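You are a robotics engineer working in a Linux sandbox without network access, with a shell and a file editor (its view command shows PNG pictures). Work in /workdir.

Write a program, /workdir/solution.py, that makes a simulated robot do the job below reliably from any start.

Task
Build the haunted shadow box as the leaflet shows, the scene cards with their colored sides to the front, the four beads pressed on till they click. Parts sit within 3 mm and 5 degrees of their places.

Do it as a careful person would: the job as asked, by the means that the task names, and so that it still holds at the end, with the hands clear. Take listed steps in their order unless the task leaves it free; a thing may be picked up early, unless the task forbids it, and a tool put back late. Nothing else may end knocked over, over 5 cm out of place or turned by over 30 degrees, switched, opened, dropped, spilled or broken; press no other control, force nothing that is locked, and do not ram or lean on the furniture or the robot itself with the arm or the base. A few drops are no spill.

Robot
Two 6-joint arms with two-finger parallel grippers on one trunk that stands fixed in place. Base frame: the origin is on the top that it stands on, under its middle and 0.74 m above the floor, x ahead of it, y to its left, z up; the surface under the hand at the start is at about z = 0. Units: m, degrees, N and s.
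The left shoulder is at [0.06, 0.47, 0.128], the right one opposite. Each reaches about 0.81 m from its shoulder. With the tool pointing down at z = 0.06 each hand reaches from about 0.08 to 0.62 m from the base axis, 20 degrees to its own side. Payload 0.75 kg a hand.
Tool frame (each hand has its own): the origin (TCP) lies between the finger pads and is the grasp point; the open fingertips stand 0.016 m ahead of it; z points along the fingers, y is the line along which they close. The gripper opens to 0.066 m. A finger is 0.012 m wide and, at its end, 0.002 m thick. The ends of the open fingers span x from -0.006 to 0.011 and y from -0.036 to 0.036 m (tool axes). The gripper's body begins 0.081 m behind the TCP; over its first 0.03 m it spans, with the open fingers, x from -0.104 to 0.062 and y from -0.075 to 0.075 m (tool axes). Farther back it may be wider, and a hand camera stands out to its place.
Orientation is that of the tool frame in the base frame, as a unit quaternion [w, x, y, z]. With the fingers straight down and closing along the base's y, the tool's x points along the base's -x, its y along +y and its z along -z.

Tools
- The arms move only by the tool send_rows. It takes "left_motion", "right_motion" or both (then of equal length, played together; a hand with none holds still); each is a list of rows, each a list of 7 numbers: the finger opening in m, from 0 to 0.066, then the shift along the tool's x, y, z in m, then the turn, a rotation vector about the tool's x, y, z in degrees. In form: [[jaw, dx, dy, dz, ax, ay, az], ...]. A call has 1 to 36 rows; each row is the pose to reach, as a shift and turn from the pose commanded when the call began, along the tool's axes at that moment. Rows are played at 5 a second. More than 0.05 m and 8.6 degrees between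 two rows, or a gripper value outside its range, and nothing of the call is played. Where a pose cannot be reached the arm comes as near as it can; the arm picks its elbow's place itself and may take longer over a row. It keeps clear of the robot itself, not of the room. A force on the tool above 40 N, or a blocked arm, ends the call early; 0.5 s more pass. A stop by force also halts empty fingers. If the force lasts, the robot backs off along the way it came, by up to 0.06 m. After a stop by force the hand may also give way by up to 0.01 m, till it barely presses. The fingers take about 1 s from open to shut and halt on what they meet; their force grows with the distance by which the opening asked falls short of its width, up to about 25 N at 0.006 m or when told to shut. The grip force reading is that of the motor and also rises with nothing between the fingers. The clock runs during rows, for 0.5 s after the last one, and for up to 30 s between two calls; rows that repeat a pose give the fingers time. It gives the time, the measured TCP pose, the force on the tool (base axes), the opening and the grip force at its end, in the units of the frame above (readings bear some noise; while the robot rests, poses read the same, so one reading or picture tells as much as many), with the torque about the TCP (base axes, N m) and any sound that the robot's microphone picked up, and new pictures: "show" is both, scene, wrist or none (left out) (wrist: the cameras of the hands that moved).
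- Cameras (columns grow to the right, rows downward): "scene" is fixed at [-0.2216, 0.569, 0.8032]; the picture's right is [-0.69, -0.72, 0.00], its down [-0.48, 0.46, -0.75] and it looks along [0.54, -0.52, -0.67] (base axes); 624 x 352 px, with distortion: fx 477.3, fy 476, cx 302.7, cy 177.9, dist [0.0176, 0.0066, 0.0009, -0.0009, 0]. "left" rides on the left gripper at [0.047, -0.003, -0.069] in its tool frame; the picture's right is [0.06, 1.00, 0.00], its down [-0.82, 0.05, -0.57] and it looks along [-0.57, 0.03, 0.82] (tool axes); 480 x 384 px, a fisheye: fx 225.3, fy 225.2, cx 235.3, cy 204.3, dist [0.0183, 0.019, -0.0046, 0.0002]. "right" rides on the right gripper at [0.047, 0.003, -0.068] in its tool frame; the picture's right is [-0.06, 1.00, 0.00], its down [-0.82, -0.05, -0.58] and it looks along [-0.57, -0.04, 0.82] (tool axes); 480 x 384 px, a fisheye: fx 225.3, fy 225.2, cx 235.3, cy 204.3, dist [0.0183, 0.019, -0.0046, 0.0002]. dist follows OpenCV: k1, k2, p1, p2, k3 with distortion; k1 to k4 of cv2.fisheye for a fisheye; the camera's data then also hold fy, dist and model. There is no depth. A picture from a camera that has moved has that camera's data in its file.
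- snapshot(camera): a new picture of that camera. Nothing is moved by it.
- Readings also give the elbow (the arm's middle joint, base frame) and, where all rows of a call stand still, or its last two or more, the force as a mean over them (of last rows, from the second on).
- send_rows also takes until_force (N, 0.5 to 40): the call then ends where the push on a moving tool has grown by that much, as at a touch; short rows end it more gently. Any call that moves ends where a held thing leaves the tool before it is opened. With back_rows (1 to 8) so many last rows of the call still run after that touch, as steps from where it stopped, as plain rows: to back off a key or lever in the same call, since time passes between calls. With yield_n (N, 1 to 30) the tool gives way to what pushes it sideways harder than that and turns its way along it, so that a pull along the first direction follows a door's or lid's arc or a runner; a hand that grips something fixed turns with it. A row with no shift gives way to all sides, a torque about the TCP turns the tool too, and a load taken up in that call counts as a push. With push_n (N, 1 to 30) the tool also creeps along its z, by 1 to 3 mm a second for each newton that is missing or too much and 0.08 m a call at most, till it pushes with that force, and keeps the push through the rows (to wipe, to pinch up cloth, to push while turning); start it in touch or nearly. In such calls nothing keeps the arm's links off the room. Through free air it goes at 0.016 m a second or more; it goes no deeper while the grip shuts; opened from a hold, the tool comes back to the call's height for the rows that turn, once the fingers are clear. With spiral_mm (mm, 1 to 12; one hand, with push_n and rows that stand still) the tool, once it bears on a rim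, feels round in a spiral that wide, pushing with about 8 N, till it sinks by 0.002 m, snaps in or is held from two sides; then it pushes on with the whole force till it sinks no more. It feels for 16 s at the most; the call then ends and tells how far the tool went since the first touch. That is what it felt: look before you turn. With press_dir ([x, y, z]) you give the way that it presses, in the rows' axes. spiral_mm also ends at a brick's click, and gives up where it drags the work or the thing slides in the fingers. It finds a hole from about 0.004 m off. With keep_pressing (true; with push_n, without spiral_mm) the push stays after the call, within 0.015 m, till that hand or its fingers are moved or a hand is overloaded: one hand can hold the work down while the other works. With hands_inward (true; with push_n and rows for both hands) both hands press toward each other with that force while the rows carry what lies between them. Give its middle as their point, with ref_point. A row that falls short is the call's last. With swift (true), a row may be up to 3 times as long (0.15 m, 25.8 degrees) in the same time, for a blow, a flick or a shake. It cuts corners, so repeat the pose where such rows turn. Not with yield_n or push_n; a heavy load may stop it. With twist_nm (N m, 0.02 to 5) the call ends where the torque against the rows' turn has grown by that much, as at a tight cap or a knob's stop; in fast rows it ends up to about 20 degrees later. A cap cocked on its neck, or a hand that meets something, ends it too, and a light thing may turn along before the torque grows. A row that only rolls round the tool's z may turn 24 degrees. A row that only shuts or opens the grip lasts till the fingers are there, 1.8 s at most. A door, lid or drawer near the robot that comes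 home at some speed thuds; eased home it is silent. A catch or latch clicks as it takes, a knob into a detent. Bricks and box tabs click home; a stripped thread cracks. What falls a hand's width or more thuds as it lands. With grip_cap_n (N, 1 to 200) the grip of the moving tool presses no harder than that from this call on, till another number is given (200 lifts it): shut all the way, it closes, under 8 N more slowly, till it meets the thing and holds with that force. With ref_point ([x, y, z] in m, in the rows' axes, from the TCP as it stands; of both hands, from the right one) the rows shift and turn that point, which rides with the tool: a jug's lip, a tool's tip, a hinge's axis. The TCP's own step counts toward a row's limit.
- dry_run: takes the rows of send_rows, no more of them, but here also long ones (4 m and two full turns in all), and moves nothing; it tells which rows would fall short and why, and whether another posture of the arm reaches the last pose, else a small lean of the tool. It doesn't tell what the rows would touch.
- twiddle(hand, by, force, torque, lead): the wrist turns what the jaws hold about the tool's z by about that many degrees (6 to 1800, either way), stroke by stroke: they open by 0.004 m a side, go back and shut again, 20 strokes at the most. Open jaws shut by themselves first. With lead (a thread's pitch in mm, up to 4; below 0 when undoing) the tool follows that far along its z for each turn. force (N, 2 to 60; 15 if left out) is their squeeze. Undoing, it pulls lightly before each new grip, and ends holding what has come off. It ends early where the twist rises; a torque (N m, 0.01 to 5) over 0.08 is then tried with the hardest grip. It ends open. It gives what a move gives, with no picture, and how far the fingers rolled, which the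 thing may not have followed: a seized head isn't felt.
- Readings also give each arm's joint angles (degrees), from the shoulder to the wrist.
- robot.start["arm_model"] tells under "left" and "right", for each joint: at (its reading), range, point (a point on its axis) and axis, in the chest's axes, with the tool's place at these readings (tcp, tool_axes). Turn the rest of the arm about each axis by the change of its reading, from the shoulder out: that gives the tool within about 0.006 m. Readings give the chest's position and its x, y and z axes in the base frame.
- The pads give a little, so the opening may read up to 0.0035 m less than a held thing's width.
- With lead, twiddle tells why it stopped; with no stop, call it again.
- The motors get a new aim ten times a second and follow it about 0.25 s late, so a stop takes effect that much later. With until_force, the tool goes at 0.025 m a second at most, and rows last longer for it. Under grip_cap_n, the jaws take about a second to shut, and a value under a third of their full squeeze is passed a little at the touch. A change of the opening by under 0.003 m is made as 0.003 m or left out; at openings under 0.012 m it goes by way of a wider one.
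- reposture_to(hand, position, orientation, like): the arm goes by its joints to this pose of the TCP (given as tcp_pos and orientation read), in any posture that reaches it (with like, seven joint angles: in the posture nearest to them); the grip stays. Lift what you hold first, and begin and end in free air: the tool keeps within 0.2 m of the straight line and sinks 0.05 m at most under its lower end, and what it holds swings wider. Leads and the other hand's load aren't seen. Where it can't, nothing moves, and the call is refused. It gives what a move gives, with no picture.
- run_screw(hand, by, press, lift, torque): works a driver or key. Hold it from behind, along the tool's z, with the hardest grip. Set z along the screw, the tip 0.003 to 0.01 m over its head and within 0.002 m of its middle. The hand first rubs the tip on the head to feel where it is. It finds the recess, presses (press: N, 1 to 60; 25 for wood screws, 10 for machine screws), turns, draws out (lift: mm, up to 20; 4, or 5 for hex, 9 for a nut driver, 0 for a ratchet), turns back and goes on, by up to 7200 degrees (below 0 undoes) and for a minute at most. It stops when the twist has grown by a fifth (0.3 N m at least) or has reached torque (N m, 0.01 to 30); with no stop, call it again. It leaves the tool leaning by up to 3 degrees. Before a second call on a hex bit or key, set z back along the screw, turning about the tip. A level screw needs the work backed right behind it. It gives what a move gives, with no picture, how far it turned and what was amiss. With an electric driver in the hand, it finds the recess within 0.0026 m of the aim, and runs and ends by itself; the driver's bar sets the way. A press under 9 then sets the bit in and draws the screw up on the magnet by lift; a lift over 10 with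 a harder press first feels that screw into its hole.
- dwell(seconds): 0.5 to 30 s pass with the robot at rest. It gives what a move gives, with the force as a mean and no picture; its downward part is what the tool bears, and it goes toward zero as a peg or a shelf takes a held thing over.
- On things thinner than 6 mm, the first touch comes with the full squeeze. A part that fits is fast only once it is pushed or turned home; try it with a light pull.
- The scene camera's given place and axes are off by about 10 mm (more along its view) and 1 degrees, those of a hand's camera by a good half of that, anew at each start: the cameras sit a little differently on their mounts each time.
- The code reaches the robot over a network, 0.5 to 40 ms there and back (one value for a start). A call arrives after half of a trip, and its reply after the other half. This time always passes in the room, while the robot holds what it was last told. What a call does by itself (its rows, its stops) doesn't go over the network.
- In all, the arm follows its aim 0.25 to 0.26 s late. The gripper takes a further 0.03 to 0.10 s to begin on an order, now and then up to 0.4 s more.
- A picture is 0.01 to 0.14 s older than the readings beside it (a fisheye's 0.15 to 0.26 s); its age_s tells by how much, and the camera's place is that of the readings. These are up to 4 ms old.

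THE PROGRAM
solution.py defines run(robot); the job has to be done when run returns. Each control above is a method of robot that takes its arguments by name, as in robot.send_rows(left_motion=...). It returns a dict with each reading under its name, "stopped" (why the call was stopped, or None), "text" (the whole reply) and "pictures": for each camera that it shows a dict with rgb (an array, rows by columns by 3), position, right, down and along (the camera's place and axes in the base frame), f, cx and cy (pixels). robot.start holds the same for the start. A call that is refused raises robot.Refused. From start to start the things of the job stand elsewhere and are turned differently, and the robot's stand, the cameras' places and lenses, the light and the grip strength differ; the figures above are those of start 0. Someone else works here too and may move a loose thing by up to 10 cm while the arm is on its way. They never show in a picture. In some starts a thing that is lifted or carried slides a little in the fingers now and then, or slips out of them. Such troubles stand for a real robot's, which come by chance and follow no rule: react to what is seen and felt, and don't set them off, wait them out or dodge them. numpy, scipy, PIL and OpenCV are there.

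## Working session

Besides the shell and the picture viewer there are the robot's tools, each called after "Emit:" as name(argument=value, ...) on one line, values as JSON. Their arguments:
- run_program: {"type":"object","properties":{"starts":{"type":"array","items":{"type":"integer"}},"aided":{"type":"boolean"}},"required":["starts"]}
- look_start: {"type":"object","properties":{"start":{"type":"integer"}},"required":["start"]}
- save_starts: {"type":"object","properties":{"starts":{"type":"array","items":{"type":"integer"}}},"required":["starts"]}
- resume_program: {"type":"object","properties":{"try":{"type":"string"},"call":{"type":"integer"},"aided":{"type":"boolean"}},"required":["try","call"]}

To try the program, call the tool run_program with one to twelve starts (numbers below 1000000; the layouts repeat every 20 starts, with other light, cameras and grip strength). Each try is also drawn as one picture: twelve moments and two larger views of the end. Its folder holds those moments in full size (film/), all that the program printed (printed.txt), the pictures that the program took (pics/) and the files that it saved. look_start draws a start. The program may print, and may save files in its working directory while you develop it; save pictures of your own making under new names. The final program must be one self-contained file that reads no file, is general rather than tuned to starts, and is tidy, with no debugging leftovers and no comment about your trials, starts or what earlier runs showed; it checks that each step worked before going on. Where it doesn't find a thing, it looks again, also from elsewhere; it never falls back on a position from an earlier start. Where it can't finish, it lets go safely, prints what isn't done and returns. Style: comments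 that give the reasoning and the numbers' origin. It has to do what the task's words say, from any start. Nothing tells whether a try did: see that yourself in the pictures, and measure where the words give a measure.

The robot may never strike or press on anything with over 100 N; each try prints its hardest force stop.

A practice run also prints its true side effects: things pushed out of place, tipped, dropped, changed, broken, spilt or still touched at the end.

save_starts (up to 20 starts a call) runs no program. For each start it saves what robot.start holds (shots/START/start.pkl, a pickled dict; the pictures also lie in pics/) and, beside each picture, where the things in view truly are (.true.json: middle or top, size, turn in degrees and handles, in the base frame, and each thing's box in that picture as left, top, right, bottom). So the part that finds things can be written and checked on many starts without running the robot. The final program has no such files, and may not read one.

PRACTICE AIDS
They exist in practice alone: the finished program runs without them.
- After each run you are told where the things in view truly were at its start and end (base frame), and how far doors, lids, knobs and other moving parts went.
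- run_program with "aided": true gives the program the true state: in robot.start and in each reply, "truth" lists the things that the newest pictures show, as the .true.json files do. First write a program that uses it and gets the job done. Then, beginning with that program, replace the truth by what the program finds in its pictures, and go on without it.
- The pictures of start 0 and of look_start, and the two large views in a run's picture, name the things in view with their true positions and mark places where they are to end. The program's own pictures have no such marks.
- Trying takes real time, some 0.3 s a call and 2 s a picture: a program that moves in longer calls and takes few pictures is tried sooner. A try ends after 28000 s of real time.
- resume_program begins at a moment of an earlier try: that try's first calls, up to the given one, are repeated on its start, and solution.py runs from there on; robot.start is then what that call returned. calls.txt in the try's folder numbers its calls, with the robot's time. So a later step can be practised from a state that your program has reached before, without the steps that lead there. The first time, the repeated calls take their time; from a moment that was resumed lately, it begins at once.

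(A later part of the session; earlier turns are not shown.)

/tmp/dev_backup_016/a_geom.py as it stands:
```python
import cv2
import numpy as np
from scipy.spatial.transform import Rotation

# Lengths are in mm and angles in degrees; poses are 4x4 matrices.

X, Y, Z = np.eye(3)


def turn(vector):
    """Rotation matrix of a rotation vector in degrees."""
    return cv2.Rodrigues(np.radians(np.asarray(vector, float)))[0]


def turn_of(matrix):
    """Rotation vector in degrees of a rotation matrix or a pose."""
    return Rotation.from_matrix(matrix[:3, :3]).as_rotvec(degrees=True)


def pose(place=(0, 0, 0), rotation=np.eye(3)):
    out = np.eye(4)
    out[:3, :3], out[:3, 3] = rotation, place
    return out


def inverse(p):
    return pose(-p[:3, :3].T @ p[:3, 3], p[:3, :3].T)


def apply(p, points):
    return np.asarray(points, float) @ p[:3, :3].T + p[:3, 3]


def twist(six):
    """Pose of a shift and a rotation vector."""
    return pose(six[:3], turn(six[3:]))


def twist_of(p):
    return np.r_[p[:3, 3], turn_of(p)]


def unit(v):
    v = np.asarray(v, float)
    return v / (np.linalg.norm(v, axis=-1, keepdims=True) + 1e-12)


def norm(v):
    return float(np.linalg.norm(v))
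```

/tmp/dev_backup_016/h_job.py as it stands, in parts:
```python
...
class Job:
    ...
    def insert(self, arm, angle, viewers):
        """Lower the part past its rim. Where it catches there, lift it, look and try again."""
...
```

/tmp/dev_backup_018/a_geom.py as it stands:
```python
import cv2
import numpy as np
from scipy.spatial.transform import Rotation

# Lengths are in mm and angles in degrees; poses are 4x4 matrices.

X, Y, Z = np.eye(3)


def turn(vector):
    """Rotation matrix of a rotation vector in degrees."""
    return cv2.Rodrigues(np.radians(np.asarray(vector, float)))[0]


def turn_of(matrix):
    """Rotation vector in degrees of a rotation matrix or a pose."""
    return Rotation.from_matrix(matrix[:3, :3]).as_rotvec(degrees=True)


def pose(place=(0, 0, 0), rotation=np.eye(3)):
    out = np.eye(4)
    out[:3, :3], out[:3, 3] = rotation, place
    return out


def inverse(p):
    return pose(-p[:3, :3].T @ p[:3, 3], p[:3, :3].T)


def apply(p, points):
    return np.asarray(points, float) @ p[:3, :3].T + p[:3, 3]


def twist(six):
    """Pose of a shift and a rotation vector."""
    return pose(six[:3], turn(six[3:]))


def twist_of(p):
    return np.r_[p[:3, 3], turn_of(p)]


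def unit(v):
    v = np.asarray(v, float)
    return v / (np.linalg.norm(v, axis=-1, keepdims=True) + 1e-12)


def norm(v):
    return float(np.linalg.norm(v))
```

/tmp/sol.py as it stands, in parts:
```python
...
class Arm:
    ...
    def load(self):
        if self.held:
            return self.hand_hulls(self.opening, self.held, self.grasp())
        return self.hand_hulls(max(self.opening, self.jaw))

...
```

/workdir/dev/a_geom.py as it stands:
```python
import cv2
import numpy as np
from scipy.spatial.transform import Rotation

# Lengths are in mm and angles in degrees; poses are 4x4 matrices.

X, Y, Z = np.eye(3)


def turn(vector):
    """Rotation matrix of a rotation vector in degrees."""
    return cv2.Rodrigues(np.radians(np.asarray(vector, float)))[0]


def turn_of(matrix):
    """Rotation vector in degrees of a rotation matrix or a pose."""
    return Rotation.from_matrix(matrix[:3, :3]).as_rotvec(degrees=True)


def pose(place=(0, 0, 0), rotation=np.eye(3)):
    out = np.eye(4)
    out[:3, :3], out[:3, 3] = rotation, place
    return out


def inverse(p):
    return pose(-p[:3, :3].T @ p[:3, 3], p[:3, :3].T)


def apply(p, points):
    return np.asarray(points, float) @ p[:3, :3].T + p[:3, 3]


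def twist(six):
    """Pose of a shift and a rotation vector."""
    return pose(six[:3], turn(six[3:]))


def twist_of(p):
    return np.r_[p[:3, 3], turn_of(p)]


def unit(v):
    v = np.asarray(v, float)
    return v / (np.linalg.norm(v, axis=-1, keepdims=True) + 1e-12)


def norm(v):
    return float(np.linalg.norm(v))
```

Emit:
run_program(starts=[20,21,22,23,24,25,26,27,28,29,30,31], aided=true)

```text
start 20: the program ran to its end; ended at 961 s after 611 calls; force stops 0; side effects: none; picture: runs/019_start20/film.png
truly, at the start (base frame, m): shadow box base middle [0.336, -0.047, 0.073], turned -86.0 degrees; grooved wall middle [0.261, 0.33, 0.067], turned -90.0 degrees; grooved wall middle [0.385, 0.33, 0.067], turned -90.0 degrees; white scene card middle [0.371, 0.195, 0.059], turned -90.0 degrees; green scene card middle [0.231, 0.195, 0.059], turned -90.0 degrees; black scene card middle [0.415, 0.195, 0.059], turned -90.0 degrees; purple scene card middle [0.323, 0.195, 0.059], turned -90.0 degrees; blue scene card middle [0.277, 0.195, 0.059], turned -90.0 degrees; battery candle middle [0.365, -0.415, 0.041], turned -82.0 degrees; battery candle middle [0.432, -0.406, 0.041], turned -82.0 degrees; shadow box roof middle [0.372, -0.277, 0.032], turned -82.0 degrees; ghost figure middle [0.283, -0.351, 0.032], turned -82.0 degrees; pumpkin figure middle [0.266, -0.226, 0.03], turned -82.0 degrees; cat figure middle [0.275, -0.288, 0.034], turned -82.0 degrees; bat figure middle [0.292, -0.418, 0.027], turned -82.0 degrees; cap bead middle [0.217, -0.242, 0.028], turned 98.0 degrees
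truly, at the end (base frame, m): shadow box base middle [0.336, -0.047, 0.073], turned -86.0 degrees; grooved wall middle [0.341, -0.127, 0.07], turned 94.0 degrees; grooved wall middle [0.331, 0.033, 0.07], turned -86.0 degrees; white scene card middle [0.296, -0.049, 0.076], turned -87.0 degrees; green scene card middle [0.316, -0.048, 0.076], turned -86.0 degrees; black scene card middle [0.336, -0.047, 0.076], turned -86.0 degrees; purple scene card middle [0.356, -0.045, 0.076], turned -87.0 degrees; battery candle middle [0.416, -0.075, 0.03], turned -56.0 degrees; shadow box roof middle [0.335, -0.047, 0.146], turned -86.0 degrees; ghost figure middle [0.248, -0.001, 0.035], turned -86.0 degrees; pumpkin figure middle [0.251, -0.052, 0.033], turned -86.0 degrees; cat figure middle [0.255, -0.104, 0.037], turned -86.0 degrees; bat figure middle [0.336, -0.047, 0.166], turned -86.0 degrees; cap bead middle [0.391, 0.036, 0.146], turned -82.0 degrees; cap bead middle [0.401, -0.123, 0.146], turned -46.0 degrees; cap bead middle [0.271, 0.029, 0.146], turned -100.0 degrees

start 21: the program ran to its end; ended at 983 s after 645 calls; force stops 0; side effects: none; picture: runs/019_start21/film.png
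truly, at the start (base frame, m): shadow box base middle [0.34, -0.027, 0.073], turned -97.0 degrees; grooved wall middle [0.24, 0.332, 0.067], turned -82.0 degrees; grooved wall middle [0.363, 0.349, 0.067], turned -82.0 degrees; white scene card middle [0.368, 0.214, 0.059], turned -82.0 degrees; green scene card middle [0.229, 0.194, 0.059], turned -82.0 degrees; black scene card middle [0.412, 0.22, 0.059], turned -82.0 degrees; purple scene card middle [0.321, 0.207, 0.059], turned -82.0 degrees; blue scene card middle [0.275, 0.2, 0.059], turned -82.0 degrees; battery candle middle [0.364, -0.426, 0.041], turned -82.0 degrees; battery candle middle [0.431, -0.416, 0.041], turned -82.0 degrees; shadow box roof middle [0.37, -0.287, 0.032], turned -82.0 degrees; ghost figure middle [0.282, -0.362, 0.032], turned -82.0 degrees; pumpkin figure middle [0.264, -0.237, 0.03], turned -82.0 degrees; cat figure middle [0.273, -0.299, 0.034], turned -82.0 degrees; bat figure middle [0.291, -0.429, 0.027], turned -82.0 degrees; cap bead middle [0.215, -0.253, 0.028], turned 98.0 degrees
truly, at the end (base frame, m): shadow box base middle [0.34, -0.027, 0.073], turned -97.0 degrees; grooved wall middle [0.331, -0.107, 0.07], turned 84.0 degrees; grooved wall middle [0.349, 0.052, 0.07], turned -97.0 degrees; white scene card middle [0.3, -0.024, 0.076], turned -97.0 degrees; green scene card middle [0.32, -0.025, 0.076], turned -97.0 degrees; black scene card middle [0.34, -0.027, 0.076], turned -97.0 degrees; purple scene card middle [0.36, -0.029, 0.076], turned -97.0 degrees; shadow box roof middle [0.339, -0.028, 0.146], turned -97.0 degrees; ghost figure middle [0.262, 0.034, 0.035], turned -96.0 degrees; pumpkin figure middle [0.256, -0.018, 0.033], turned -96.0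 degrees; cat figure middle [0.25, -0.069, 0.037], turned -96.0 degrees; bat figure middle [0.34, -0.027, 0.166], turned -97.0 degrees; cap bead middle [0.409, 0.045, 0.146], turned -137.0 degrees; cap bead middle [0.391, -0.114, 0.146], turned -177.0 degrees; cap bead middle [0.29, 0.059, 0.146], turned -57.0 degrees; cap bead middle [0.271, -0.1, 0.146], turned -76.0 degrees

start 22: the program ran to its end; ended at 890 s after 566 calls; force stops 0; side effects: none; picture: runs/019_start22/film.png
truly, at the start (base frame, m): shadow box base middle [0.288, -0.036, 0.073], turned -91.0 degrees; grooved wall middle [0.261, 0.345, 0.067], turned -90.0 degrees; grooved wall middle [0.385, 0.345, 0.067], turned -90.0 degrees; white scene card middle [0.371, 0.21, 0.059], turned -90.0 degrees; green scene card middle [0.231, 0.21, 0.059], turned -90.0 degrees; black scene card middle [0.415, 0.21, 0.059], turned -90.0 degrees; purple scene card middle [0.323, 0.21, 0.059], turned -90.0 degrees; blue scene card middle [0.277, 0.21, 0.059], turned -90.0 degrees; battery candle middle [0.335, -0.422, 0.041], turned -91.0 degrees; battery candle middle [0.403, -0.424, 0.041], turned -91.0 degrees; shadow box roof middle [0.364, -0.287, 0.032], turned -91.0 degrees; ghost figure middle [0.265, -0.346, 0.032], turned -91.0 degrees; pumpkin figure middle [0.268, -0.22, 0.03], turned -91.0 degrees; cat figure middle [0.266, -0.283, 0.034], turned -91.0 degrees; bat figure middle [0.263, -0.414, 0.027], turned -91.0 degrees; cap bead middle [0.216, -0.227, 0.028], turned 89.0 degrees
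truly, at the end (base frame, m): shadow box base middle [0.289, -0.036, 0.073], turned -91.0 degrees; grooved wall middle [0.287, -0.116, 0.07], turned 89.0 degrees; grooved wall middle [0.29, 0.044, 0.07], turned -91.0 degrees; white scene card middle [0.248, -0.035, 0.076], turned -91.0 degrees; green scene card middle [0.268, -0.036, 0.076], turned -91.0 degrees; black scene card middle [0.288, -0.036, 0.076], turned -91.0 degrees; battery candle middle [0.366, -0.07, 0.03], turned -62.0 degrees; shadow box roof middle [0.288, -0.037, 0.146], turned -91.0 degrees; ghost figure middle [0.204, 0.017, 0.035], turned -90.0 degrees; pumpkin figure middle [0.204, -0.035, 0.033], turned -90.0 degrees; cat figure middle [0.203, -0.087, 0.037], turned -90.0 degrees; bat figure middle [0.288, -0.037, 0.166], turned -91.0 degrees; cap bead middle [0.35, 0.043, 0.146], turned -50.0 degrees; cap bead middle [0.347, -0.117, 0.146], turned 149.0 degrees; cap bead middle [0.23, 0.045, 0.146], turned -71.0 degrees; cap bead middle [0.227, -0.115, 0.146], turned -91.0 degrees

start 23: the program ran to its end; ended at 986 s after 620 calls; force stops 0; side effects: none; picture: runs/019_start23/film.png
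truly, at the start (base frame, m): shadow box base middle [0.292, -0.031, 0.073], turned -82.0 degrees; grooved wall middle [0.261, 0.33, 0.067], turned -90.0 degrees; grooved wall middle [0.385, 0.33, 0.067], turned -90.0 degrees; white scene card middle [0.371, 0.195, 0.059], turned -90.0 degrees; green scene card middle [0.231, 0.195, 0.059], turned -90.0 degrees; black scene card middle [0.415, 0.195, 0.059], turned -90.0 degrees; purple scene card middle [0.323, 0.195, 0.059], turned -90.0 degrees; blue scene card middle [0.277, 0.195, 0.059], turned -90.0 degrees; battery candle middle [0.337, -0.4, 0.041], turned -93.0 degrees; battery candle middle [0.404, -0.403, 0.041], turned -93.0 degrees; shadow box roof middle [0.369, -0.265, 0.032], turned -93.0 degrees; ghost figure middle [0.268, -0.322, 0.032], turned -93.0 degrees; pumpkin figure middle [0.274, -0.195, 0.03], turned -93.0 degrees; cat figure middle [0.271, -0.258, 0.034], turned -93.0 degrees; bat figure middle [0.265, -0.389, 0.027], turned -93.0 degrees; cap bead middle [0.223, -0.202, 0.028], turned 87.0 degrees
truly, at the end (base frame, m): shadow box base middle [0.292, -0.031, 0.073], turned -82.0 degrees; grooved wall middle [0.303, -0.111, 0.07], turned 98.0 degrees; grooved wall middle [0.281, 0.048, 0.07], turned -82.0 degrees; white scene card middle [0.252, -0.036, 0.076], turned -82.0 degrees; green scene card middle [0.272, -0.035, 0.076], turned -82.0 degrees; shadow box roof middle [0.292, -0.03, 0.146], turned -82.0 degrees; ghost figure middle [0.201, 0.008, 0.035], turned -82.0 degrees; pumpkin figure middle [0.208, -0.043, 0.033], turned -82.0 degrees; cat figure middle [0.215, -0.094, 0.037], turned -82.0 degrees; bat figure middle [0.292, -0.03, 0.166], turned -82.0 degrees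; cap bead middle [0.34, 0.056, 0.146], turned -2.0 degrees; cap bead middle [0.222, 0.04, 0.146], turned -124.0 degrees; cap bead middle [0.243, -0.119, 0.146], turned 158.0 degrees; trimmings rack middle [0.316, -0.296, 0.01], turned -93.0 degrees; scene rack middle [0.323, 0.235, 0.01], turned -90.0 degrees

start 24: the program ran to its end; ended at 890 s after 559 calls; force stops 0; side effects: none; picture: runs/019_start24/film.png
truly, at the start (base frame, m): shadow box base middle [0.382, -0.024, 0.073], turned -79.0 degrees; grooved wall middle [0.312, 0.343, 0.067], turned -91.0 degrees; grooved wall middle [0.436, 0.341, 0.067], turned -91.0 degrees; white scene card middle [0.42, 0.206, 0.059], turned -91.0 degrees; green scene card middle [0.28, 0.208, 0.059], turned -91.0 degrees; black scene card middle [0.464, 0.205, 0.059], turned -91.0 degrees; purple scene card middle [0.372, 0.207, 0.059], turned -91.0 degrees; blue scene card middle [0.326, 0.208, 0.059], turned -91.0 degrees; battery candle middle [0.409, -0.398, 0.041], turned -86.0 degrees; battery candle middle [0.477, -0.394, 0.041], turned -86.0 degrees; shadow box roof middle [0.426, -0.261, 0.032], turned -86.0 degrees; ghost figure middle [0.332, -0.328, 0.032], turned -86.0 degrees; pumpkin figure middle [0.324, -0.202, 0.03], turned -86.0 degrees; cat figure middle [0.328, -0.265, 0.034], turned -86.0 degrees; bat figure middle [0.337, -0.396, 0.027], turned -86.0 degrees; cap bead middle [0.274, -0.214, 0.028], turned 94.0 degrees
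truly, at the end (base frame, m): shadow box base middle [0.382, -0.024, 0.073], turned -79.0 degrees; grooved wall middle [0.398, -0.102, 0.07], turned 101.0 degrees; grooved wall middle [0.367, 0.055, 0.07], turned -79.0 degrees; white scene card middle [0.344, -0.032, 0.076], turned -79.0 degrees; green scene card middle [0.363, -0.027, 0.076], turned -79.0 degrees; black scene card middle [0.382, -0.024, 0.076], turned -79.0 degrees; purple scene card middle [0.402, -0.019, 0.076], turned -79.0 degrees; blue scene card middle [0.421, -0.015, 0.076], turned -79.0 degrees; shadow box roof middle [0.381, -0.023, 0.146], turned -79.0 degrees; ghost figure middle [0.289, 0.01, 0.035], turned -78.0 degrees; pumpkin figure middle [0.299, -0.041, 0.033], turned -78.0 degrees; cat figure middle [0.309, -0.091, 0.037], turned -78.0 degrees; bat figure middle [0.381, -0.023, 0.166], turned -79.0 degrees; cap bead middle [0.425, 0.066, 0.146], turned -179.0 degrees; cap bead middle [0.457, -0.09, 0.146], turned -137.0 degrees; cap bead middle [0.308, 0.043, 0.146], turned -19.0 degrees

start 25: the program ran to its end; ended at 962 s after 649 calls; force stops 0; side effects: none; picture: runs/019_start25/film.png
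truly, at the start (base frame, m): shadow box base middle [0.293, -0.034, 0.073], turned -89.0 degrees; grooved wall middle [0.261, 0.33, 0.067], turned -90.0 degrees; grooved wall middle [0.385, 0.33, 0.067], turned -90.0 degrees; white scene card middle [0.371, 0.195, 0.059], turned -90.0 degrees; green scene card middle [0.231, 0.195, 0.059], turned -90.0 degrees; black scene card middle [0.415, 0.195, 0.059], turned -90.0 degrees; purple scene card middle [0.323, 0.195, 0.059], turned -90.0 degrees; blue scene card middle [0.277, 0.195, 0.059], turned -90.0 degrees; battery candle middle [0.319, -0.422, 0.041], turned -98.0 degrees; battery candle middle [0.386, -0.432, 0.041], turned -98.0 degrees; shadow box roof middle [0.365, -0.291, 0.032], turned -98.0 degrees; ghost figure middle [0.259, -0.338, 0.032], turned -98.0 degrees; pumpkin figure middle [0.277, -0.213, 0.03], turned -98.0 degrees; cat figure middle [0.268, -0.275, 0.034], turned -98.0 degrees; bat figure middle [0.249, -0.405, 0.027], turned -98.0 degrees; cap bead middle [0.226, -0.214, 0.028], turned 82.0 degrees
truly, at the end (base frame, m): shadow box base middle [0.293, -0.035, 0.073], turned -89.0 degrees; grooved wall middle [0.294, -0.115, 0.07], turned 91.0 degrees; grooved wall middle [0.291, 0.046, 0.07], turned -89.0 degrees; white scene card middle [0.252, -0.034, 0.076], turned -89.0 degrees; green scene card middle [0.273, -0.036, 0.076], turned -89.0 degrees; black scene card middle [0.292, -0.034, 0.076], turned -89.0 degrees; shadow box roof middle [0.293, -0.034, 0.146], turned -89.0 degrees; ghost figure middle [0.207, 0.016, 0.035], turned -88.0 degrees; pumpkin figure middle [0.208, -0.036, 0.033], turned -89.0 degrees; cat figure middle [0.209, -0.088, 0.037], turned -90.0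 degrees; bat figure middle [0.293, -0.035, 0.166], turned -89.0 degrees; cap bead middle [0.351, 0.046, 0.146], turned -29.0 degrees; cap bead middle [0.354, -0.114, 0.146], turned 167.0 degrees; cap bead middle [0.231, 0.044, 0.146], turned -129.0 degrees; cap bead middle [0.234, -0.116, 0.146], turned 131.0 degrees; trimmings rack middle [0.309, -0.318, 0.01], turned -98.0 degrees

start 26: the program ran to its end; ended at 979 s after 619 calls; force stops 0; side effects: none; picture: runs/019_start26/film.png
truly, at the start (base frame, m): shadow box base middle [0.296, -0.038, 0.073], turned -94.0 degrees; grooved wall middle [0.277, 0.334, 0.067], turned -96.0 degrees; grooved wall middle [0.4, 0.321, 0.067], turned -96.0 degrees; white scene card middle [0.371, 0.188, 0.059], turned -96.0 degrees; green scene card middle [0.232, 0.203, 0.059], turned -96.0 degrees; black scene card middle [0.415, 0.183, 0.059], turned -96.0 degrees; purple scene card middle [0.324, 0.193, 0.059], turned -96.0 degrees; blue scene card middle [0.278, 0.198, 0.059], turned -96.0 degrees; battery candle middle [0.356, -0.4, 0.041], turned -89.0 degrees; battery candle middle [0.424, -0.399, 0.041], turned -89.0 degrees; shadow box roof middle [0.38, -0.263, 0.032], turned -89.0 degrees; ghost figure middle [0.283, -0.327, 0.032], turned -89.0 degrees; pumpkin figure middle [0.28, -0.2, 0.03], turned -89.0 degrees; cat figure middle [0.282, -0.263, 0.034], turned -89.0 degrees; bat figure middle [0.284, -0.394, 0.027], turned -89.0 degrees; cap bead middle [0.23, -0.21, 0.028], turned 91.0 degrees
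truly, at the end (base frame, m): shadow box base middle [0.296, -0.038, 0.073], turned -94.0 degrees; grooved wall middle [0.29, -0.118, 0.07], turned 86.0 degrees; grooved wall middle [0.302, 0.042, 0.07], turned -94.0 degrees; white scene card middle [0.256, -0.034, 0.076], turned -94.0 degrees; green scene card middle [0.276, -0.037, 0.076], turned -94.0 degrees; black scene card middle [0.296, -0.037, 0.076], turned -94.0 degrees; battery candle middle [0.372, -0.075, 0.03], turned -64.0 degrees; shadow box roof middle [0.295, -0.038, 0.146], turned -94.0 degrees; ghost figure middle [0.215, 0.02, 0.035], turned -94.0 degrees; pumpkin figure middle [0.211, -0.032, 0.033], turned -94.0 degrees; cat figure middle [0.208, -0.084, 0.037], turned -95.0 degrees; bat figure middle [0.295, -0.039, 0.166], turned -94.0 degrees; cap bead middle [0.362, 0.038, 0.146], turned -14.0 degrees; cap bead middle [0.35, -0.122, 0.146], turned -30.0 degrees; cap bead middle [0.242, 0.046, 0.146], turned 6.0 degrees; cap bead middle [0.23, -0.113, 0.146], turned 43.0 degrees

start 27: the program ran to its end; ended at 889 s after 573 calls; force stops 0; side effects: none; picture: runs/019_start27/film.png
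truly, at the start (base frame, m): shadow box base middle [0.289, -0.033, 0.073], turned -87.0 degrees; grooved wall middle [0.276, 0.337, 0.067], turned -97.0 degrees; grooved wall middle [0.399, 0.323, 0.067], turned -97.0 degrees; white scene card middle [0.37, 0.19, 0.059], turned -97.0 degrees; green scene card middle [0.231, 0.206, 0.059], turned -97.0 degrees; black scene card middle [0.414, 0.185, 0.059], turned -97.0 degrees; purple scene card middle [0.322, 0.196, 0.059], turned -97.0 degrees; blue scene card middle [0.277, 0.201, 0.059], turned -97.0 degrees; battery candle middle [0.351, -0.407, 0.041], turned -87.0 degrees; battery candle middle [0.419, -0.403, 0.041], turned -87.0 degrees; shadow box roof middle [0.369, -0.27, 0.032], turned -87.0 degrees; ghost figure middle [0.274, -0.337, 0.032], turned -87.0 degrees; pumpkin figure middle [0.267, -0.211, 0.03], turned -87.0 degrees; cat figure middle [0.271, -0.274, 0.034], turned -87.0 degrees; bat figure middle [0.279, -0.404, 0.027], turned -87.0 degrees; cap bead middle [0.216, -0.223, 0.028], turned 93.0 degrees
truly, at the end (base frame, m): shadow box base middle [0.289, -0.033, 0.073], turned -87.0 degrees; grooved wall middle [0.293, -0.113, 0.07], turned 93.0 degrees; grooved wall middle [0.285, 0.047, 0.07], turned -87.0 degrees; white scene card middle [0.25, -0.034, 0.076], turned -87.0 degrees; green scene card middle [0.269, -0.033, 0.076], turned -87.0 degrees; black scene card middle [0.289, -0.033, 0.076], turned -87.0 degrees; shadow box roof middle [0.289, -0.033, 0.146], turned -87.0 degrees; ghost figure middle [0.202, 0.014, 0.035], turned -87.0 degrees; pumpkin figure middle [0.204, -0.037, 0.033], turned -87.0 degrees; cat figure middle [0.207, -0.089, 0.037], turned -87.0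 degrees; bat figure middle [0.289, -0.033, 0.166], turned -87.0 degrees; cap bead middle [0.345, 0.05, 0.146], turned -8.0 degrees; cap bead middle [0.353, -0.11, 0.146], turned -27.0 degrees; cap bead middle [0.225, 0.044, 0.146], turned -8.0 degrees; cap bead middle [0.233, -0.116, 0.146], turned 32.0 degrees; trimmings rack middle [0.32, -0.307, 0.01], turned -87.0 degrees

start 28: the program ran to its end; ended at 917 s after 586 calls; force stops 0; side effects: none; picture: runs/019_start28/film.png
truly, at the start (base frame, m): shadow box base middle [0.329, -0.036, 0.073], turned -84.0 degrees; grooved wall middle [0.261, 0.33, 0.067], turned -90.0 degrees; grooved wall middle [0.385, 0.33, 0.067], turned -90.0 degrees; white scene card middle [0.371, 0.195, 0.059], turned -90.0 degrees; green scene card middle [0.231, 0.195, 0.059], turned -90.0 degrees; black scene card middle [0.415, 0.195, 0.059], turned -90.0 degrees; purple scene card middle [0.323, 0.195, 0.059], turned -90.0 degrees; blue scene card middle [0.277, 0.195, 0.059], turned -90.0 degrees; battery candle middle [0.333, -0.413, 0.041], turned -94.0 degrees; battery candle middle [0.401, -0.418, 0.041], turned -94.0 degrees; shadow box roof middle [0.369, -0.279, 0.032], turned -94.0 degrees; ghost figure middle [0.267, -0.333, 0.032], turned -94.0 degrees; pumpkin figure middle [0.276, -0.207, 0.03], turned -94.0 degrees; cat figure middle [0.271, -0.27, 0.034], turned -94.0 degrees; bat figure middle [0.262, -0.401, 0.027], turned -94.0 degrees; cap bead middle [0.224, -0.213, 0.028], turned 86.0 degrees
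truly, at the end (base frame, m): shadow box base middle [0.329, -0.036, 0.073], turned -84.0 degrees; grooved wall middle [0.338, -0.116, 0.07], turned 96.0 degrees; grooved wall middle [0.32, 0.043, 0.07], turned -84.0 degrees; white scene card middle [0.289, -0.04, 0.076], turned -84.0 degrees; green scene card middle [0.309, -0.038, 0.076], turned -84.0 degrees; black scene card middle [0.329, -0.037, 0.076], turned -84.0 degrees; purple scene card middle [0.349, -0.033, 0.076], turned -84.0 degrees; shadow box roof middle [0.329, -0.036, 0.146], turned -84.0 degrees; pumpkin figure middle [0.245, -0.046, 0.033], turned -84.0 degrees; cat figure middle [0.25, -0.097, 0.037], turned -84.0 degrees; bat figure middle [0.329, -0.036, 0.166], turned -84.0 degrees; cap bead middle [0.38, 0.05, 0.146], turned -164.0 degrees; cap bead middle [0.397, -0.109, 0.146], turned -124.0 degrees; cap bead middle [0.261, 0.037, 0.146], turned -24.0 degrees; cap bead middle [0.278, -0.122, 0.146], turned -105.0 degrees; trimmings rack middle [0.316, -0.31, 0.01], turned -94.0 degrees

start 29: the program ran to its end; ended at 958 s after 619 calls; force stops 0; side effects: none; picture: runs/019_start29/film.png
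truly, at the start (base frame, m): shadow box base middle [0.353, -0.037, 0.073], turned -90.0 degrees; grooved wall middle [0.268, 0.34, 0.067], turned -93.0 degrees; grooved wall middle [0.392, 0.333, 0.067], turned -93.0 degrees; white scene card middle [0.371, 0.199, 0.059], turned -93.0 degrees; green scene card middle [0.231, 0.206, 0.059], turned -93.0 degrees; black scene card middle [0.415, 0.197, 0.059], turned -93.0 degrees; purple scene card middle [0.323, 0.202, 0.059], turned -93.0 degrees; blue scene card middle [0.277, 0.204, 0.059], turned -93.0 degrees; battery candle middle [0.34, -0.42, 0.041], turned -96.0 degrees; battery candle middle [0.408, -0.426, 0.041], turned -96.0 degrees; shadow box roof middle [0.379, -0.287, 0.032], turned -96.0 degrees; ghost figure middle [0.276, -0.338, 0.032], turned -96.0 degrees; pumpkin figure middle [0.288, -0.213, 0.03], turned -96.0 degrees; cat figure middle [0.282, -0.275, 0.034], turned -96.0 degrees; bat figure middle [0.269, -0.406, 0.027], turned -96.0 degrees; cap bead middle [0.236, -0.217, 0.028], turned 84.0 degrees
truly, at the end (base frame, m): shadow box base middle [0.353, -0.037, 0.073], turned -90.0 degrees; grooved wall middle [0.353, -0.117, 0.07], turned 90.0 degrees; grooved wall middle [0.353, 0.043, 0.07], turned -90.0 degrees; white scene card middle [0.313, -0.037, 0.076], turned -90.0 degrees; green scene card middle [0.333, -0.037, 0.076], turned -90.0 degrees; black scene card middle [0.353, -0.037, 0.076], turned -90.0 degrees; purple scene card middle [0.373, -0.037, 0.076], turned -90.0 degrees; blue scene card middle [0.393, -0.036, 0.076], turned -90.0 degrees; shadow box roof middle [0.353, -0.037, 0.146], turned -90.0 degrees; ghost figure middle [0.268, 0.014, 0.035], turned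 -90.0 degrees; pumpkin figure middle [0.268, -0.037, 0.033], turned -89.0 degrees; cat figure middle [0.268, -0.089, 0.037], turned -90.0 degrees; bat figure middle [0.353, -0.037, 0.166], turned -90.0 degrees; cap bead middle [0.413, 0.043, 0.146], turned -47.0 degrees; cap bead middle [0.413, -0.117, 0.146], turned -90.0 degrees; cap bead middle [0.293, 0.043, 0.146], turned -70.0 degrees

start 30: the program ran to its end; ended at 890 s after 557 calls; force stops 0; side effects: none; picture: runs/019_start30/film.png
truly, at the start (base frame, m): shadow box base middle [0.332, -0.036, 0.073], turned -79.0 degrees; grooved wall middle [0.262, 0.343, 0.067], turned -92.0 degrees; grooved wall middle [0.386, 0.339, 0.067], turned -92.0 degrees; white scene card middle [0.368, 0.204, 0.059], turned -92.0 degrees; green scene card middle [0.228, 0.209, 0.059], turned -92.0 degrees; black scene card middle [0.412, 0.203, 0.059], turned -92.0 degrees; purple scene card middle [0.32, 0.206, 0.059], turned -92.0 degrees; blue scene card middle [0.274, 0.207, 0.059], turned -92.0 degrees; battery candle middle [0.355, -0.427, 0.041], turned -88.0 degrees; battery candle middle [0.423, -0.424, 0.041], turned -88.0 degrees; shadow box roof middle [0.376, -0.29, 0.032], turned -88.0 degrees; ghost figure middle [0.28, -0.354, 0.032], turned -88.0 degrees; pumpkin figure middle [0.276, -0.228, 0.03], turned -88.0 degrees; cat figure middle [0.278, -0.291, 0.034], turned -88.0 degrees; bat figure middle [0.283, -0.422, 0.027], turned -88.0 degrees; cap bead middle [0.225, -0.239, 0.028], turned 92.0 degrees
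truly, at the end (base frame, m): shadow box base middle [0.332, -0.036, 0.073], turned -79.0 degrees; grooved wall middle [0.348, -0.115, 0.07], turned 101.0 degrees; grooved wall middle [0.316, 0.042, 0.07], turned -79.0 degrees; white scene card middle [0.292, -0.043, 0.076], turned -78.0 degrees; green scene card middle [0.312, -0.04, 0.076], turned -78.0 degrees; black scene card middle [0.332, -0.035, 0.076], turned -78.0 degrees; purple scene card middle [0.351, -0.032, 0.076], turned -78.0 degrees; battery candle middle [0.415, -0.053, 0.03], turned -49.0 degrees; shadow box roof middle [0.332, -0.036, 0.146], turned -79.0 degrees; ghost figure middle [0.238, -0.002, 0.035], turned -78.0 degrees; pumpkin figure middle [0.249, -0.053, 0.033], turned -78.0 degrees; cat figure middle [0.259, -0.104, 0.037], turned -78.0 degrees; bat figure middle [0.331, -0.036, 0.166], turned -79.0 degrees; cap bead middle [0.375, 0.054, 0.146], turned -179.0 degrees; cap bead middle [0.406, -0.103, 0.146], turned -119.0 degrees; cap bead middle [0.257, 0.03, 0.146], turned 2.0 degrees

start 31: the program ran to its end; ended at 965 s after 621 calls; force stops 0; side effects: none; picture: runs/019_start31/film.png
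truly, at the start (base frame, m): shadow box base middle [0.315, -0.038, 0.073], turned -81.0 degrees; grooved wall middle [0.271, 0.334, 0.067], turned -96.0 degrees; grooved wall middle [0.395, 0.322, 0.067], turned -96.0 degrees; white scene card middle [0.367, 0.189, 0.059], turned -96.0 degrees; green scene card middle [0.228, 0.203, 0.059], turned -96.0 degrees; black scene card middle [0.411, 0.185, 0.059], turned -96.0 degrees; purple scene card middle [0.32, 0.194, 0.059], turned -96.0 degrees; blue scene card middle [0.274, 0.198, 0.059], turned -96.0 degrees; battery candle middle [0.333, -0.43, 0.041], turned -99.0 degrees; battery candle middle [0.4, -0.441, 0.041], turned -99.0 degrees; shadow box roof middle [0.379, -0.3, 0.032], turned -99.0 degrees; ghost figure middle [0.273, -0.345, 0.032], turned -99.0 degrees; pumpkin figure middle [0.293, -0.22, 0.03], turned -99.0 degrees; cat figure middle [0.283, -0.283, 0.034], turned -99.0 degrees; bat figure middle [0.263, -0.412, 0.027], turned -99.0 degrees; cap bead middle [0.241, -0.221, 0.028], turned 81.0 degrees
truly, at the end (base frame, m): shadow box base middle [0.315, -0.038, 0.073], turned -81.0 degrees; grooved wall middle [0.328, -0.118, 0.07], turned 99.0 degrees; grooved wall middle [0.303, 0.041, 0.07], turned -81.0 degrees; white scene card middle [0.275, -0.044, 0.076], turned -81.0 degrees; green scene card middle [0.295, -0.041, 0.076], turned -81.0 degrees; shadow box roof middle [0.316, -0.038, 0.146], turned -81.0 degrees; ghost figure middle [0.223, 0.0, 0.035], turned -81.0 degrees; pumpkin figure middle [0.231, -0.051, 0.033], turned -81.0 degrees; cat figure middle [0.239, -0.102, 0.037], turned -81.0 degrees; bat figure middle [0.316, -0.038, 0.166], turned -81.0 degrees; cap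 bead middle [0.362, 0.05, 0.146], turned -160.0 degrees; cap bead middle [0.387, -0.108, 0.146], turned -62.0 degrees; cap bead middle [0.244, 0.032, 0.146], turned -21.0 degrees; cap bead middle [0.268, -0.126, 0.146], turned -18.0 degrees; trimmings rack middle [0.324, -0.326, 0.01], turned -99.0 degrees; scene rack middle [0.324, 0.233, 0.01], turned -96.0 degrees
```

```bash
cd /workdir; cat > dev/sum.sh <<'E'
for d in /workdir/runs/$1_start*; do echo "== $(basename $d) snaps: $(grep -c -i 'heard.*snap' $d/dbg.txt) hovers $(grep -c ^hover $d/dbg.txt)"; grep -v "^  \[\|^      \|^grip\|^hover\|^probe\|^seen\|^end\|^press\|^checkpoint\|^=====\|^rocked\|^slid\|^dbg" $d/dbg.txt | cut -c1-150 | grep -v -i "heard.*snap" | head -${2:-16}; done
E
sh dev/sum.sh 019
```

```text
== 019_start20 snaps: 4 hovers 20
black card: the black card has slid in the fingers
bead: the bead has caught on the way in
The shadow box is built.
calls 611 pics 182 time 960.7 cpu 73.930394791
== 019_start21 snaps: 4 hovers 30
The shadow box is built.
calls 645 pics 179 time 983.4 cpu 71.32888392
== 019_start22 snaps: 4 hovers 20
The shadow box is built.
calls 566 pics 170 time 890.5 cpu 72.247554401
== 019_start23 snaps: 4 hovers 18
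black card: the black card has slid in the fingers
The shadow box is built.
calls 620 pics 180 time 986.2 cpu 77.097892269
== 019_start24 snaps: 4 hovers 18
The shadow box is built.
calls 559 pics 170 time 889.6 cpu 69.81661536
== 019_start25 snaps: 4 hovers 23
bead: the bead has caught on the way in
ghost: the ghost has caught on the way in
The shadow box is built.
calls 649 pics 181 time 962.2 cpu 77.106659506
== 019_start26 snaps: 4 hovers 18
white card: the white card has slid in the fingers
The shadow box is built.
calls 619 pics 182 time 979.4 cpu 78.807139756
== 019_start27 snaps: 4 hovers 18
The shadow box is built.
calls 573 pics 175 time 889.4 cpu 70.75863424
== 019_start28 snaps: 4 hovers 20
green card: the green card has slid in the fingers
white card: the white card has slid in the fingers
ghost: the ghost has caught on the way in
The shadow box is built.
calls 586 pics 182 time 916.9 cpu 75.5632806
== 019_start29 snaps: 4 hovers 21
wall: the wall has caught on the way in
The shadow box is built.
calls 619 pics 181 time 957.9 cpu 71.898699951
== 019_start30 snaps: 4 hovers 18
The shadow box is built.
calls 557 pics 173 time 890.2 cpu 70.22115514
== 019_start31 snaps: 4 hovers 21
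bead: the bead has caught on the way in
pumpkin: the pumpkin has caught on the way in
pumpkin: the pumpkin has slid in the fingers
pumpkin: the pumpkin has slid in the fingers
The shadow box is built.
calls 621 pics 189 time 965.0 cpu 79.681598656
```

```bash
cd /workdir; awk '/===== ghost/{f=1} /===== cat/{f=0} f' runs/019_start28/dbg.txt | grep -v "^  \[.*t=\|palm" | cut -c1-150 | sed 's/base:.*pumpkin:[0-9./]*//' | head -40; for s in 20 25 29 31; do grep -B6 "caught on" runs/019_start$s/dbg.txt | grep "^seen\|^slid\|caught\|^probe"; done
```

```text
===== ghost
  [466] fit pics [146] tray:0.96/53 cat:1.00/26 bat:0.97/38 ghost:0.95/20
grip ghost 38.0 39.4 24.0
  [473] fit pics [147] base:0.71/49 candle:1.00/6 wall:0.71/17 roof:0.75/36 bead:0.71/24 bead:1.00/2
  [476] fit pics [148] base:0.95/39 wall:1.00/18
  [479] fit pics [149, 150] base:0.78/145 wall:1.00/6 wall:1.00/47 purple card:0.00/7 black card:0.33/9 green card:0.40/5 white card:0.86/7 roof:0.88/
       pinch [ 0.3  -0.51  0.75 -0.26 -0.03  1.78] +- [0.2  0.27 0.39 1.62 0.86 0.66]
slid [ 0.3  -0.51  0.75 -0.26 -0.03  1.78]
  [484] fit pics [151, 152] base:0.78/125 wall:1.00/1 wall:1.00/47 purple card:0.14/7 black card:0.33/6 green card:1.00/3 white card:1.00/4 roof:0.83/
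       pinch [ 0.06 -0.01 -0.01  0.66 -0.21 -0.1 ] +- [0.45 0.41 0.72 2.47 1.32 0.78]
slid [ 0.02 -0.4   1.5  -2.52  0.5  -0.1 ]
hover [-0.34 -0.91 17.75 -0.15  0.15 -0.07]
probe [-0.63 -0.96 11.46 -0.07  0.2  -0.02]
rocked [ 0.49  0.99 11.35  0.33 -0.42 -0.01]
hover [-0.13  0.27 17.62  0.41  0.15  0.08]
probe [ 0.11 -0.96  9.66 -0.08  0.08 -0.05]
  [498] fit pics [153, 154] base:0.75/111 wall:1.00/45 purple card:0.14/7 black card:0.67/3 green card:0.33/3 white card:1.00/1 roof:0.69/13 bead:0.54
       pinch [ 0.36 -0.02 -0.15  0.95 -1.35  0.18] +- [0.55 0.52 0.75 2.3  1.52 0.84]
slid [ 0.18  0.41 -2.52  1.96 -8.36  0.15]
seen [-0.8   0.62 10.82  2.43  7.56  0.07]
ghost: the ghost has caught on the way in
  [504] fit pics [155, 156]  ghost:0.89/62
       pinch [ 0.13 -0.07 -0.17  0.59  2.72 -0.32] +- [0.19 0.35 0.36 1.02 0.3  0.59]
slid [ 0.13 -0.07 -0.17  0.59  2.72 -0.32]
  [509] fit pics [157, 158] 
       pinch [-0.16 -0.02  0.37 -0.12  0.43 -0.01] +- [0.2  0.31 0.38 1.05 0.41 0.59]
slid [-0.16 -0.02  0.37 -0.12  0.43 -0.01]
hover [-0.33 -0.16 16.5  -0.28 -0.06  0.25]
probe [-0.24 -0.26  9.93 -0.18  0.02  0.02]
  [517] fit pics [159, 160]  ghost:0.75/12
       pinch [ 0.06  0.   -0.09 -0.44 -0.02  0.07] +- [0.41 0.37 0.53 1.87 1.19 0.89]
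slid [ 0.06  0.   -0.09 -0.44 -0.02  0.07]
seen [-0.03 -0.39  0.15 -0.61  0.   -0.28]
  [522] fit pics [161, 162]  ghost:0.94
       ghost [-0.1   0.35  0.71 -0.22 -0.18  0.17] +- [0.35 0.42 0.43 0.78 0.59 0.47]
end [-0.06  0.3   0.71 -0.22 -0.18  0.17] (np.float64(0.9444444444444444), 72) 0.813769383089883
checkpoint 16 call 522
slid [-0.18 -0.1  -0.37  0.71  8.66  0.19]
seen [ 0.06  0.75  2.25  8.5  -0.74 -0.35]
bead: the bead has caught on the way in
probe [-0.39 -0.22  4.06  0.02  0.01  0.3 ]
slid [-0.88 -0.08 -0.3  -0.34  8.94 -0.51]
seen [-0.59 -1.01  2.54 -7.71  4.77  0.28]
bead: the bead has caught on the way in
slid [ 0.3  -0.44 -0.38 -0.49 -6.07 -0.95]
seen [ 0.1  -0.31  6.98  0.04  5.36  0.34]
ghost: the ghost has caught on the way in
probe [ 3.53 -0.09 10.44 -0.13 -0.48  0.28]
slid [-0.08 -0.06 -0.36 -0.29  6.13  0.84]
seen [-5.21 -0.06 11.4  -0.18  5.15 -0.59]
wall: the wall has caught on the way in
probe [0.3  0.14 2.94 0.01 0.22 0.07]
slid [-0.13 -0.19  0.21  0.27 13.9  -0.28]
seen [-1.83  0.93  2.55  4.48 13.1   0.3 ]
bead: the bead has caught on the way in
probe [-0.11 -0.36  8.1  -0.1   0.04 -0.11]
slid [-0.94 -0.2   1.08 -4.4  13.29 -3.5 ]
seen [-4.98  0.05  1.59  0.63 13.22  5.32]
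pumpkin: the pumpkin has caught on the way in
```

View /workdir/runs/019_start28/film.png

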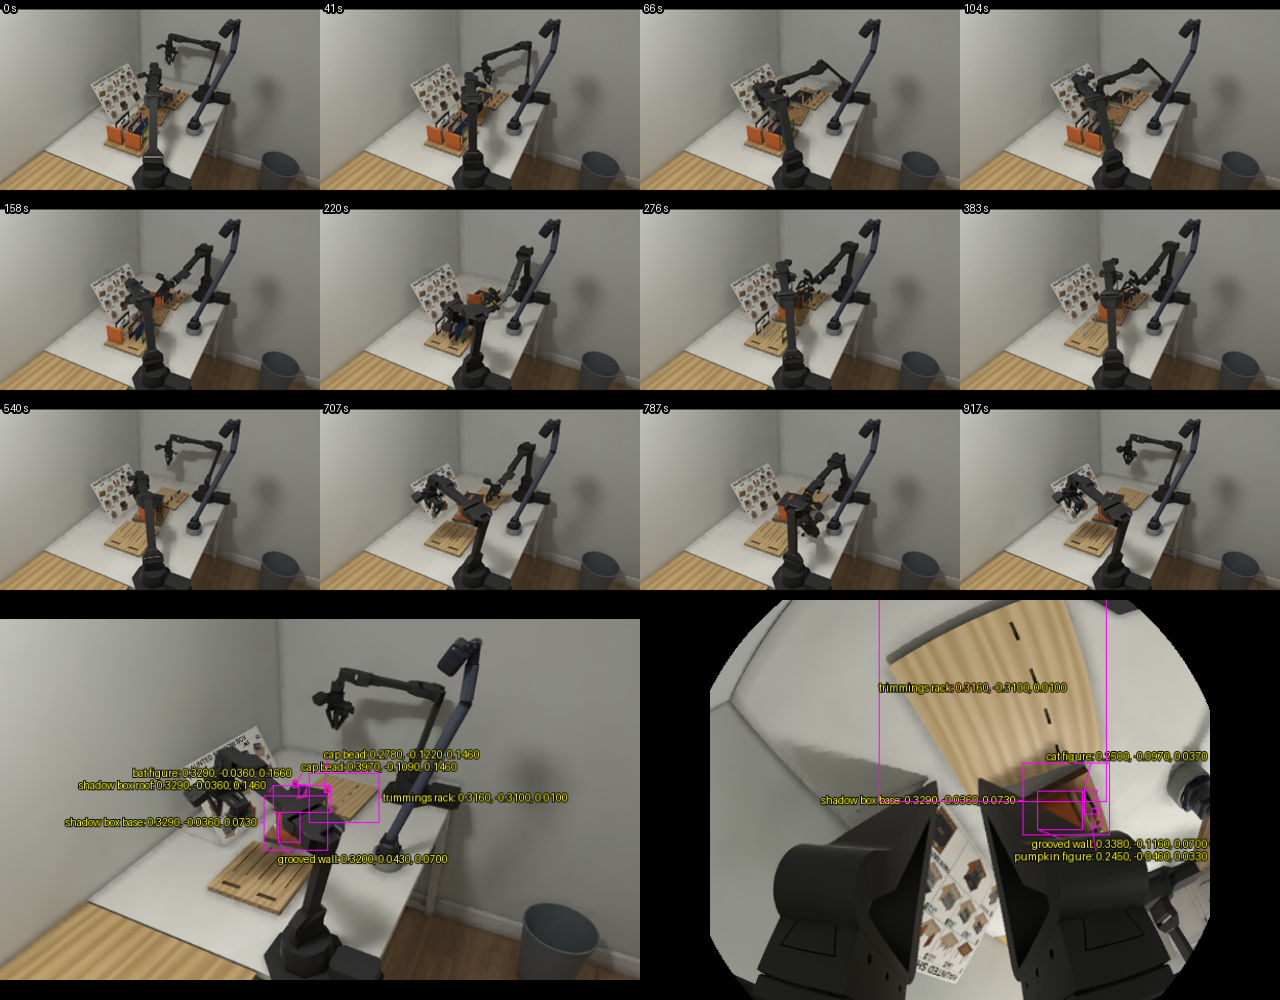

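```bash
cd /workdir; for d in runs/019_start*; do grep -B1 "has slid" $d/dbg.txt | grep -v "^--" | paste - - | sed "s/^/${d##*_} /" | cut -c1-110; done
cat > dev/t_true.py <<'E'
"""last true sighting of every part against its seat (aided runs)"""
import pickle,sys,glob
sys.path.insert(0,'/workdir/dev')
from a_geom import *
S={'white scene':[(-40,0,76)],'green scene':[(-20,0,76)],'black scene':[(0,0,76)],'purple scene':[(20,0,76)],'blue scene':[(40,0,76)],'candle':[(79,32,30),(79,-32,30)],'wall':[(0,80,70),(0,-80,70)],'roof':[(0,0,146)],
 'bead':[(x,y,146) for x in (60,-60) for y in (80,-80)],'ghost':[(-85,52,35)],'pumpkin':[(-85,0,33)],'cat':[(-85,-52,37)],'bat':[(0,0,166)]}
for d in sorted(glob.glob(f'/workdir/runs/{sys.argv[1]}_start*')):
    L=pickle.load(open(d+'/log.pkl','rb'));last={};B=None
    for p in L:
        T=p['truth'] or []
        b=[t for t in T if 'base' in t['name']]
        if not b: continue
        B=pose(np.array(b[0]['centre'])*[1000,1000,0],turn(Z*(b[0]['yaw']+90)))
        for t in T:
            c=apply(inverse(B),np.array(t['centre'])*1000)
            for k,seats in S.items():
                if k in t['name']:
                    j=int(np.argmin([norm(c-s) for s in seats]))
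                    if norm(c-seats[j])<15 or len(seats)==1:
                        yaw=(t['yaw']-b[0]['yaw']+(180 if k=='wall' and j else 0)+180)%360-180
                        last[k,j]=(norm((c-seats[j])[:2]),c[2]-seats[j][2],0 if k in('bead','candle') else yaw,t['tilt'])
    bad=[(k,j,last.get((k,j))) for k in S for j in range(len(S[k])) if (k,j) not in last or last[k,j][0]>2.3 or abs(last[k,j][1])>1.1 or abs(last[k,j][2])>2.5 or last[k,j][3]>2]
    print(d.split('/')[-1],'max side %.1f'%max(v[0] for v in last.values()),[(k,j,v and np.round(v,1).tolist()) for k,j,v in bad])
E
python3 dev/t_true.py 019; python3 dev/t_true.py 018
```

```text
start20 slid [ 1.65  0.11  2.14 -0.    4.4  -0.19]	black card: the black card has slid in the fingers
start23 slid [0.54 0.01 3.51 0.21 2.41 0.02]	black card: the black card has slid in the fingers
start26 slid [-2.16  0.01  3.31  0.03  3.34 -0.12]	white card: the white card has slid in the fingers
start28 slid [ 2.02 -0.03  5.17 -0.55  0.13 -0.32]	green card: the green card has slid in the fingers
start28 slid [ 4.45 -0.    1.9   0.29 -0.25  0.28]	white card: the white card has slid in the fingers
start31 slid [-3.33 -0.41  0.21  8.53 -4.65 -0.76]	pumpkin: the pumpkin has slid in the fingers
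start31 slid [ 2.13  0.11 -2.03  0.13 -6.4  -0.03]	pumpkin: the pumpkin has slid in the fingers
019_start20 max side 1.9 [('bead', 1, None), ('bead', 2, None), ('bead', 3, None)]
019_start21 max side 1.9 [('bead', 2, None), ('bead', 3, None)]
019_start22 max side 1.7 [('bead', 3, None)]
019_start23 max side 1.3 [('bead', 1, None), ('bead', 2, None), ('bead', 3, None)]
019_start24 max side 1.5 [('bead', 1, None), ('bead', 2, None), ('bead', 3, None)]
019_start25 max side 2.0 [('bead', 1, None), ('bead', 2, None), ('bead', 3, None)]
019_start26 max side 1.4 [('bead', 1, None), ('bead', 2, None), ('bead', 3, None)]
019_start27 max side 2.0 [('bead', 1, None), ('bead', 2, None), ('bead', 3, None)]
019_start28 max side 1.4 [('bead', 1, None), ('bead', 2, None), ('bead', 3, None)]
019_start29 max side 1.4 [('bead', 1, None), ('bead', 2, None), ('bead', 3, None)]
019_start30 max side 1.5 [('bead', 1, None), ('bead', 2, None), ('bead', 3, None)]
019_start31 max side 2.2 [('bead', 1, None), ('bead', 2, None), ('bead', 3, None)]
018_start10 max side 376.1 [('bead', 2, None), ('bead', 3, None), ('ghost', 0, [7.4, 5.0, -2.0, 83.0]), ('cat', 0, [185.5, -3.0, -10.0, 0.0]), ('bat', 0, [376.1, -139.0, -10.0, 0.0])]
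018_start11 max side 1.4 [('bead', 1, None), ('bead', 2, None), ('bead', 3, None)]
018_start12 max side 2.4 [('candle', 0, [2.4, 0.0, 0.0, 0.0]), ('bead', 1, None), ('bead', 2, None), ('bead', 3, None)]
018_start13 max side 1.4 [('bead', 1, None), ('bead', 2, None), ('bead', 3, None)]
018_start14 max side 1.6 [('bead', 2, None), ('bead', 3, None)]
018_start15 max side 1.7 [('bead', 1, None), ('bead', 2, None), ('bead', 3, None)]
018_start16 max side 2.0 [('bead', 1, None), ('bead', 2, None), ('bead', 3, None)]
018_start17 max side 1.3 [('bead', 1, None), ('bead', 2, None), ('bead', 3, None)]
018_start18 max side 1.6 [('bead', 1, None), ('bead', 2, None), ('bead', 3, None)]
018_start2 max side 1.6 [('bead', 1, None), ('bead', 2, None), ('bead', 3, None)]
018_start7 max side 1.1 [('bead', 2, None), ('bead', 3, None)]
018_start8 max side 1.4 [('bead', 3, None)]
```

```bash
cd /workdir; cat > dev/t_moved.py <<'E'
import pickle,sys,glob
import numpy as np
for d in sorted(glob.glob(f'/workdir/runs/{sys.argv[1]}_start*')):
    L=pickle.load(open(d+'/log.pkl','rb'));seen={};out=[]
    for i,p in enumerate(L):
        for t in p['truth'] or []:
            c=np.array(t['centre'])*1000;n=t['name']
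            if n in seen and not any(np.linalg.norm(c-s)<4 for s in seen[n]):
                same=[s for s in seen[n] if abs(s[2]-c[2])<1.5 or c[2]<25]
                if same and c[2]<80 and t['tilt']==0 and ('figure' not in n and 'card' not in n and 'wall' not in n or c[2]<25) and not ('candle' in n and c[2]!=41): out.append((i,p['call'],n,c.round().tolist(),int(min(np.linalg.norm(c-s) for s in same))))
            seen.setdefault(n,[]).append(c)
    print(d.split('_')[-1],[o for o in out if not('candle' in o[2] and abs(o[4]-68)<2) and not ('bead' in o[2] and min(abs(o[4]-k) for k in (60,120,180))<2)])
E
python3 dev/t_moved.py 018; python3 dev/t_moved.py 019
```

```text
start10 [(14, 41, 'shadow box base', [315.0, -41.0, 73.0], 17), (15, 42, 'shadow box base', [310.0, -42.0, 73.0], 5), (16, 57, 'shadow box base', [293.0, -46.0, 73.0], 17)]
start11 []
start12 []
start13 []
start14 [(21, 58, 'battery candle', [347.0, -433.0, 41.0], 8)]
start15 [(14, 38, 'shadow box base', [295.0, -6.0, 73.0], 30), (16, 43, 'shadow box base', [269.0, 5.0, 73.0], 26)]
start16 []
start17 [(20, 53, 'battery candle', [351.0, -406.0, 41.0], 8), (21, 56, 'battery candle', [326.0, -403.0, 41.0], 17)]
start18 []
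start2 []
start7 []
start8 [(101, 334, 'shadow box roof', [352.0, -304.0, 32.0], 30)]
start20 []
start21 []
start22 []
start23 []
start24 []
start25 []
start26 []
start27 []
start28 []
start29 []
start30 []
start31 []
```

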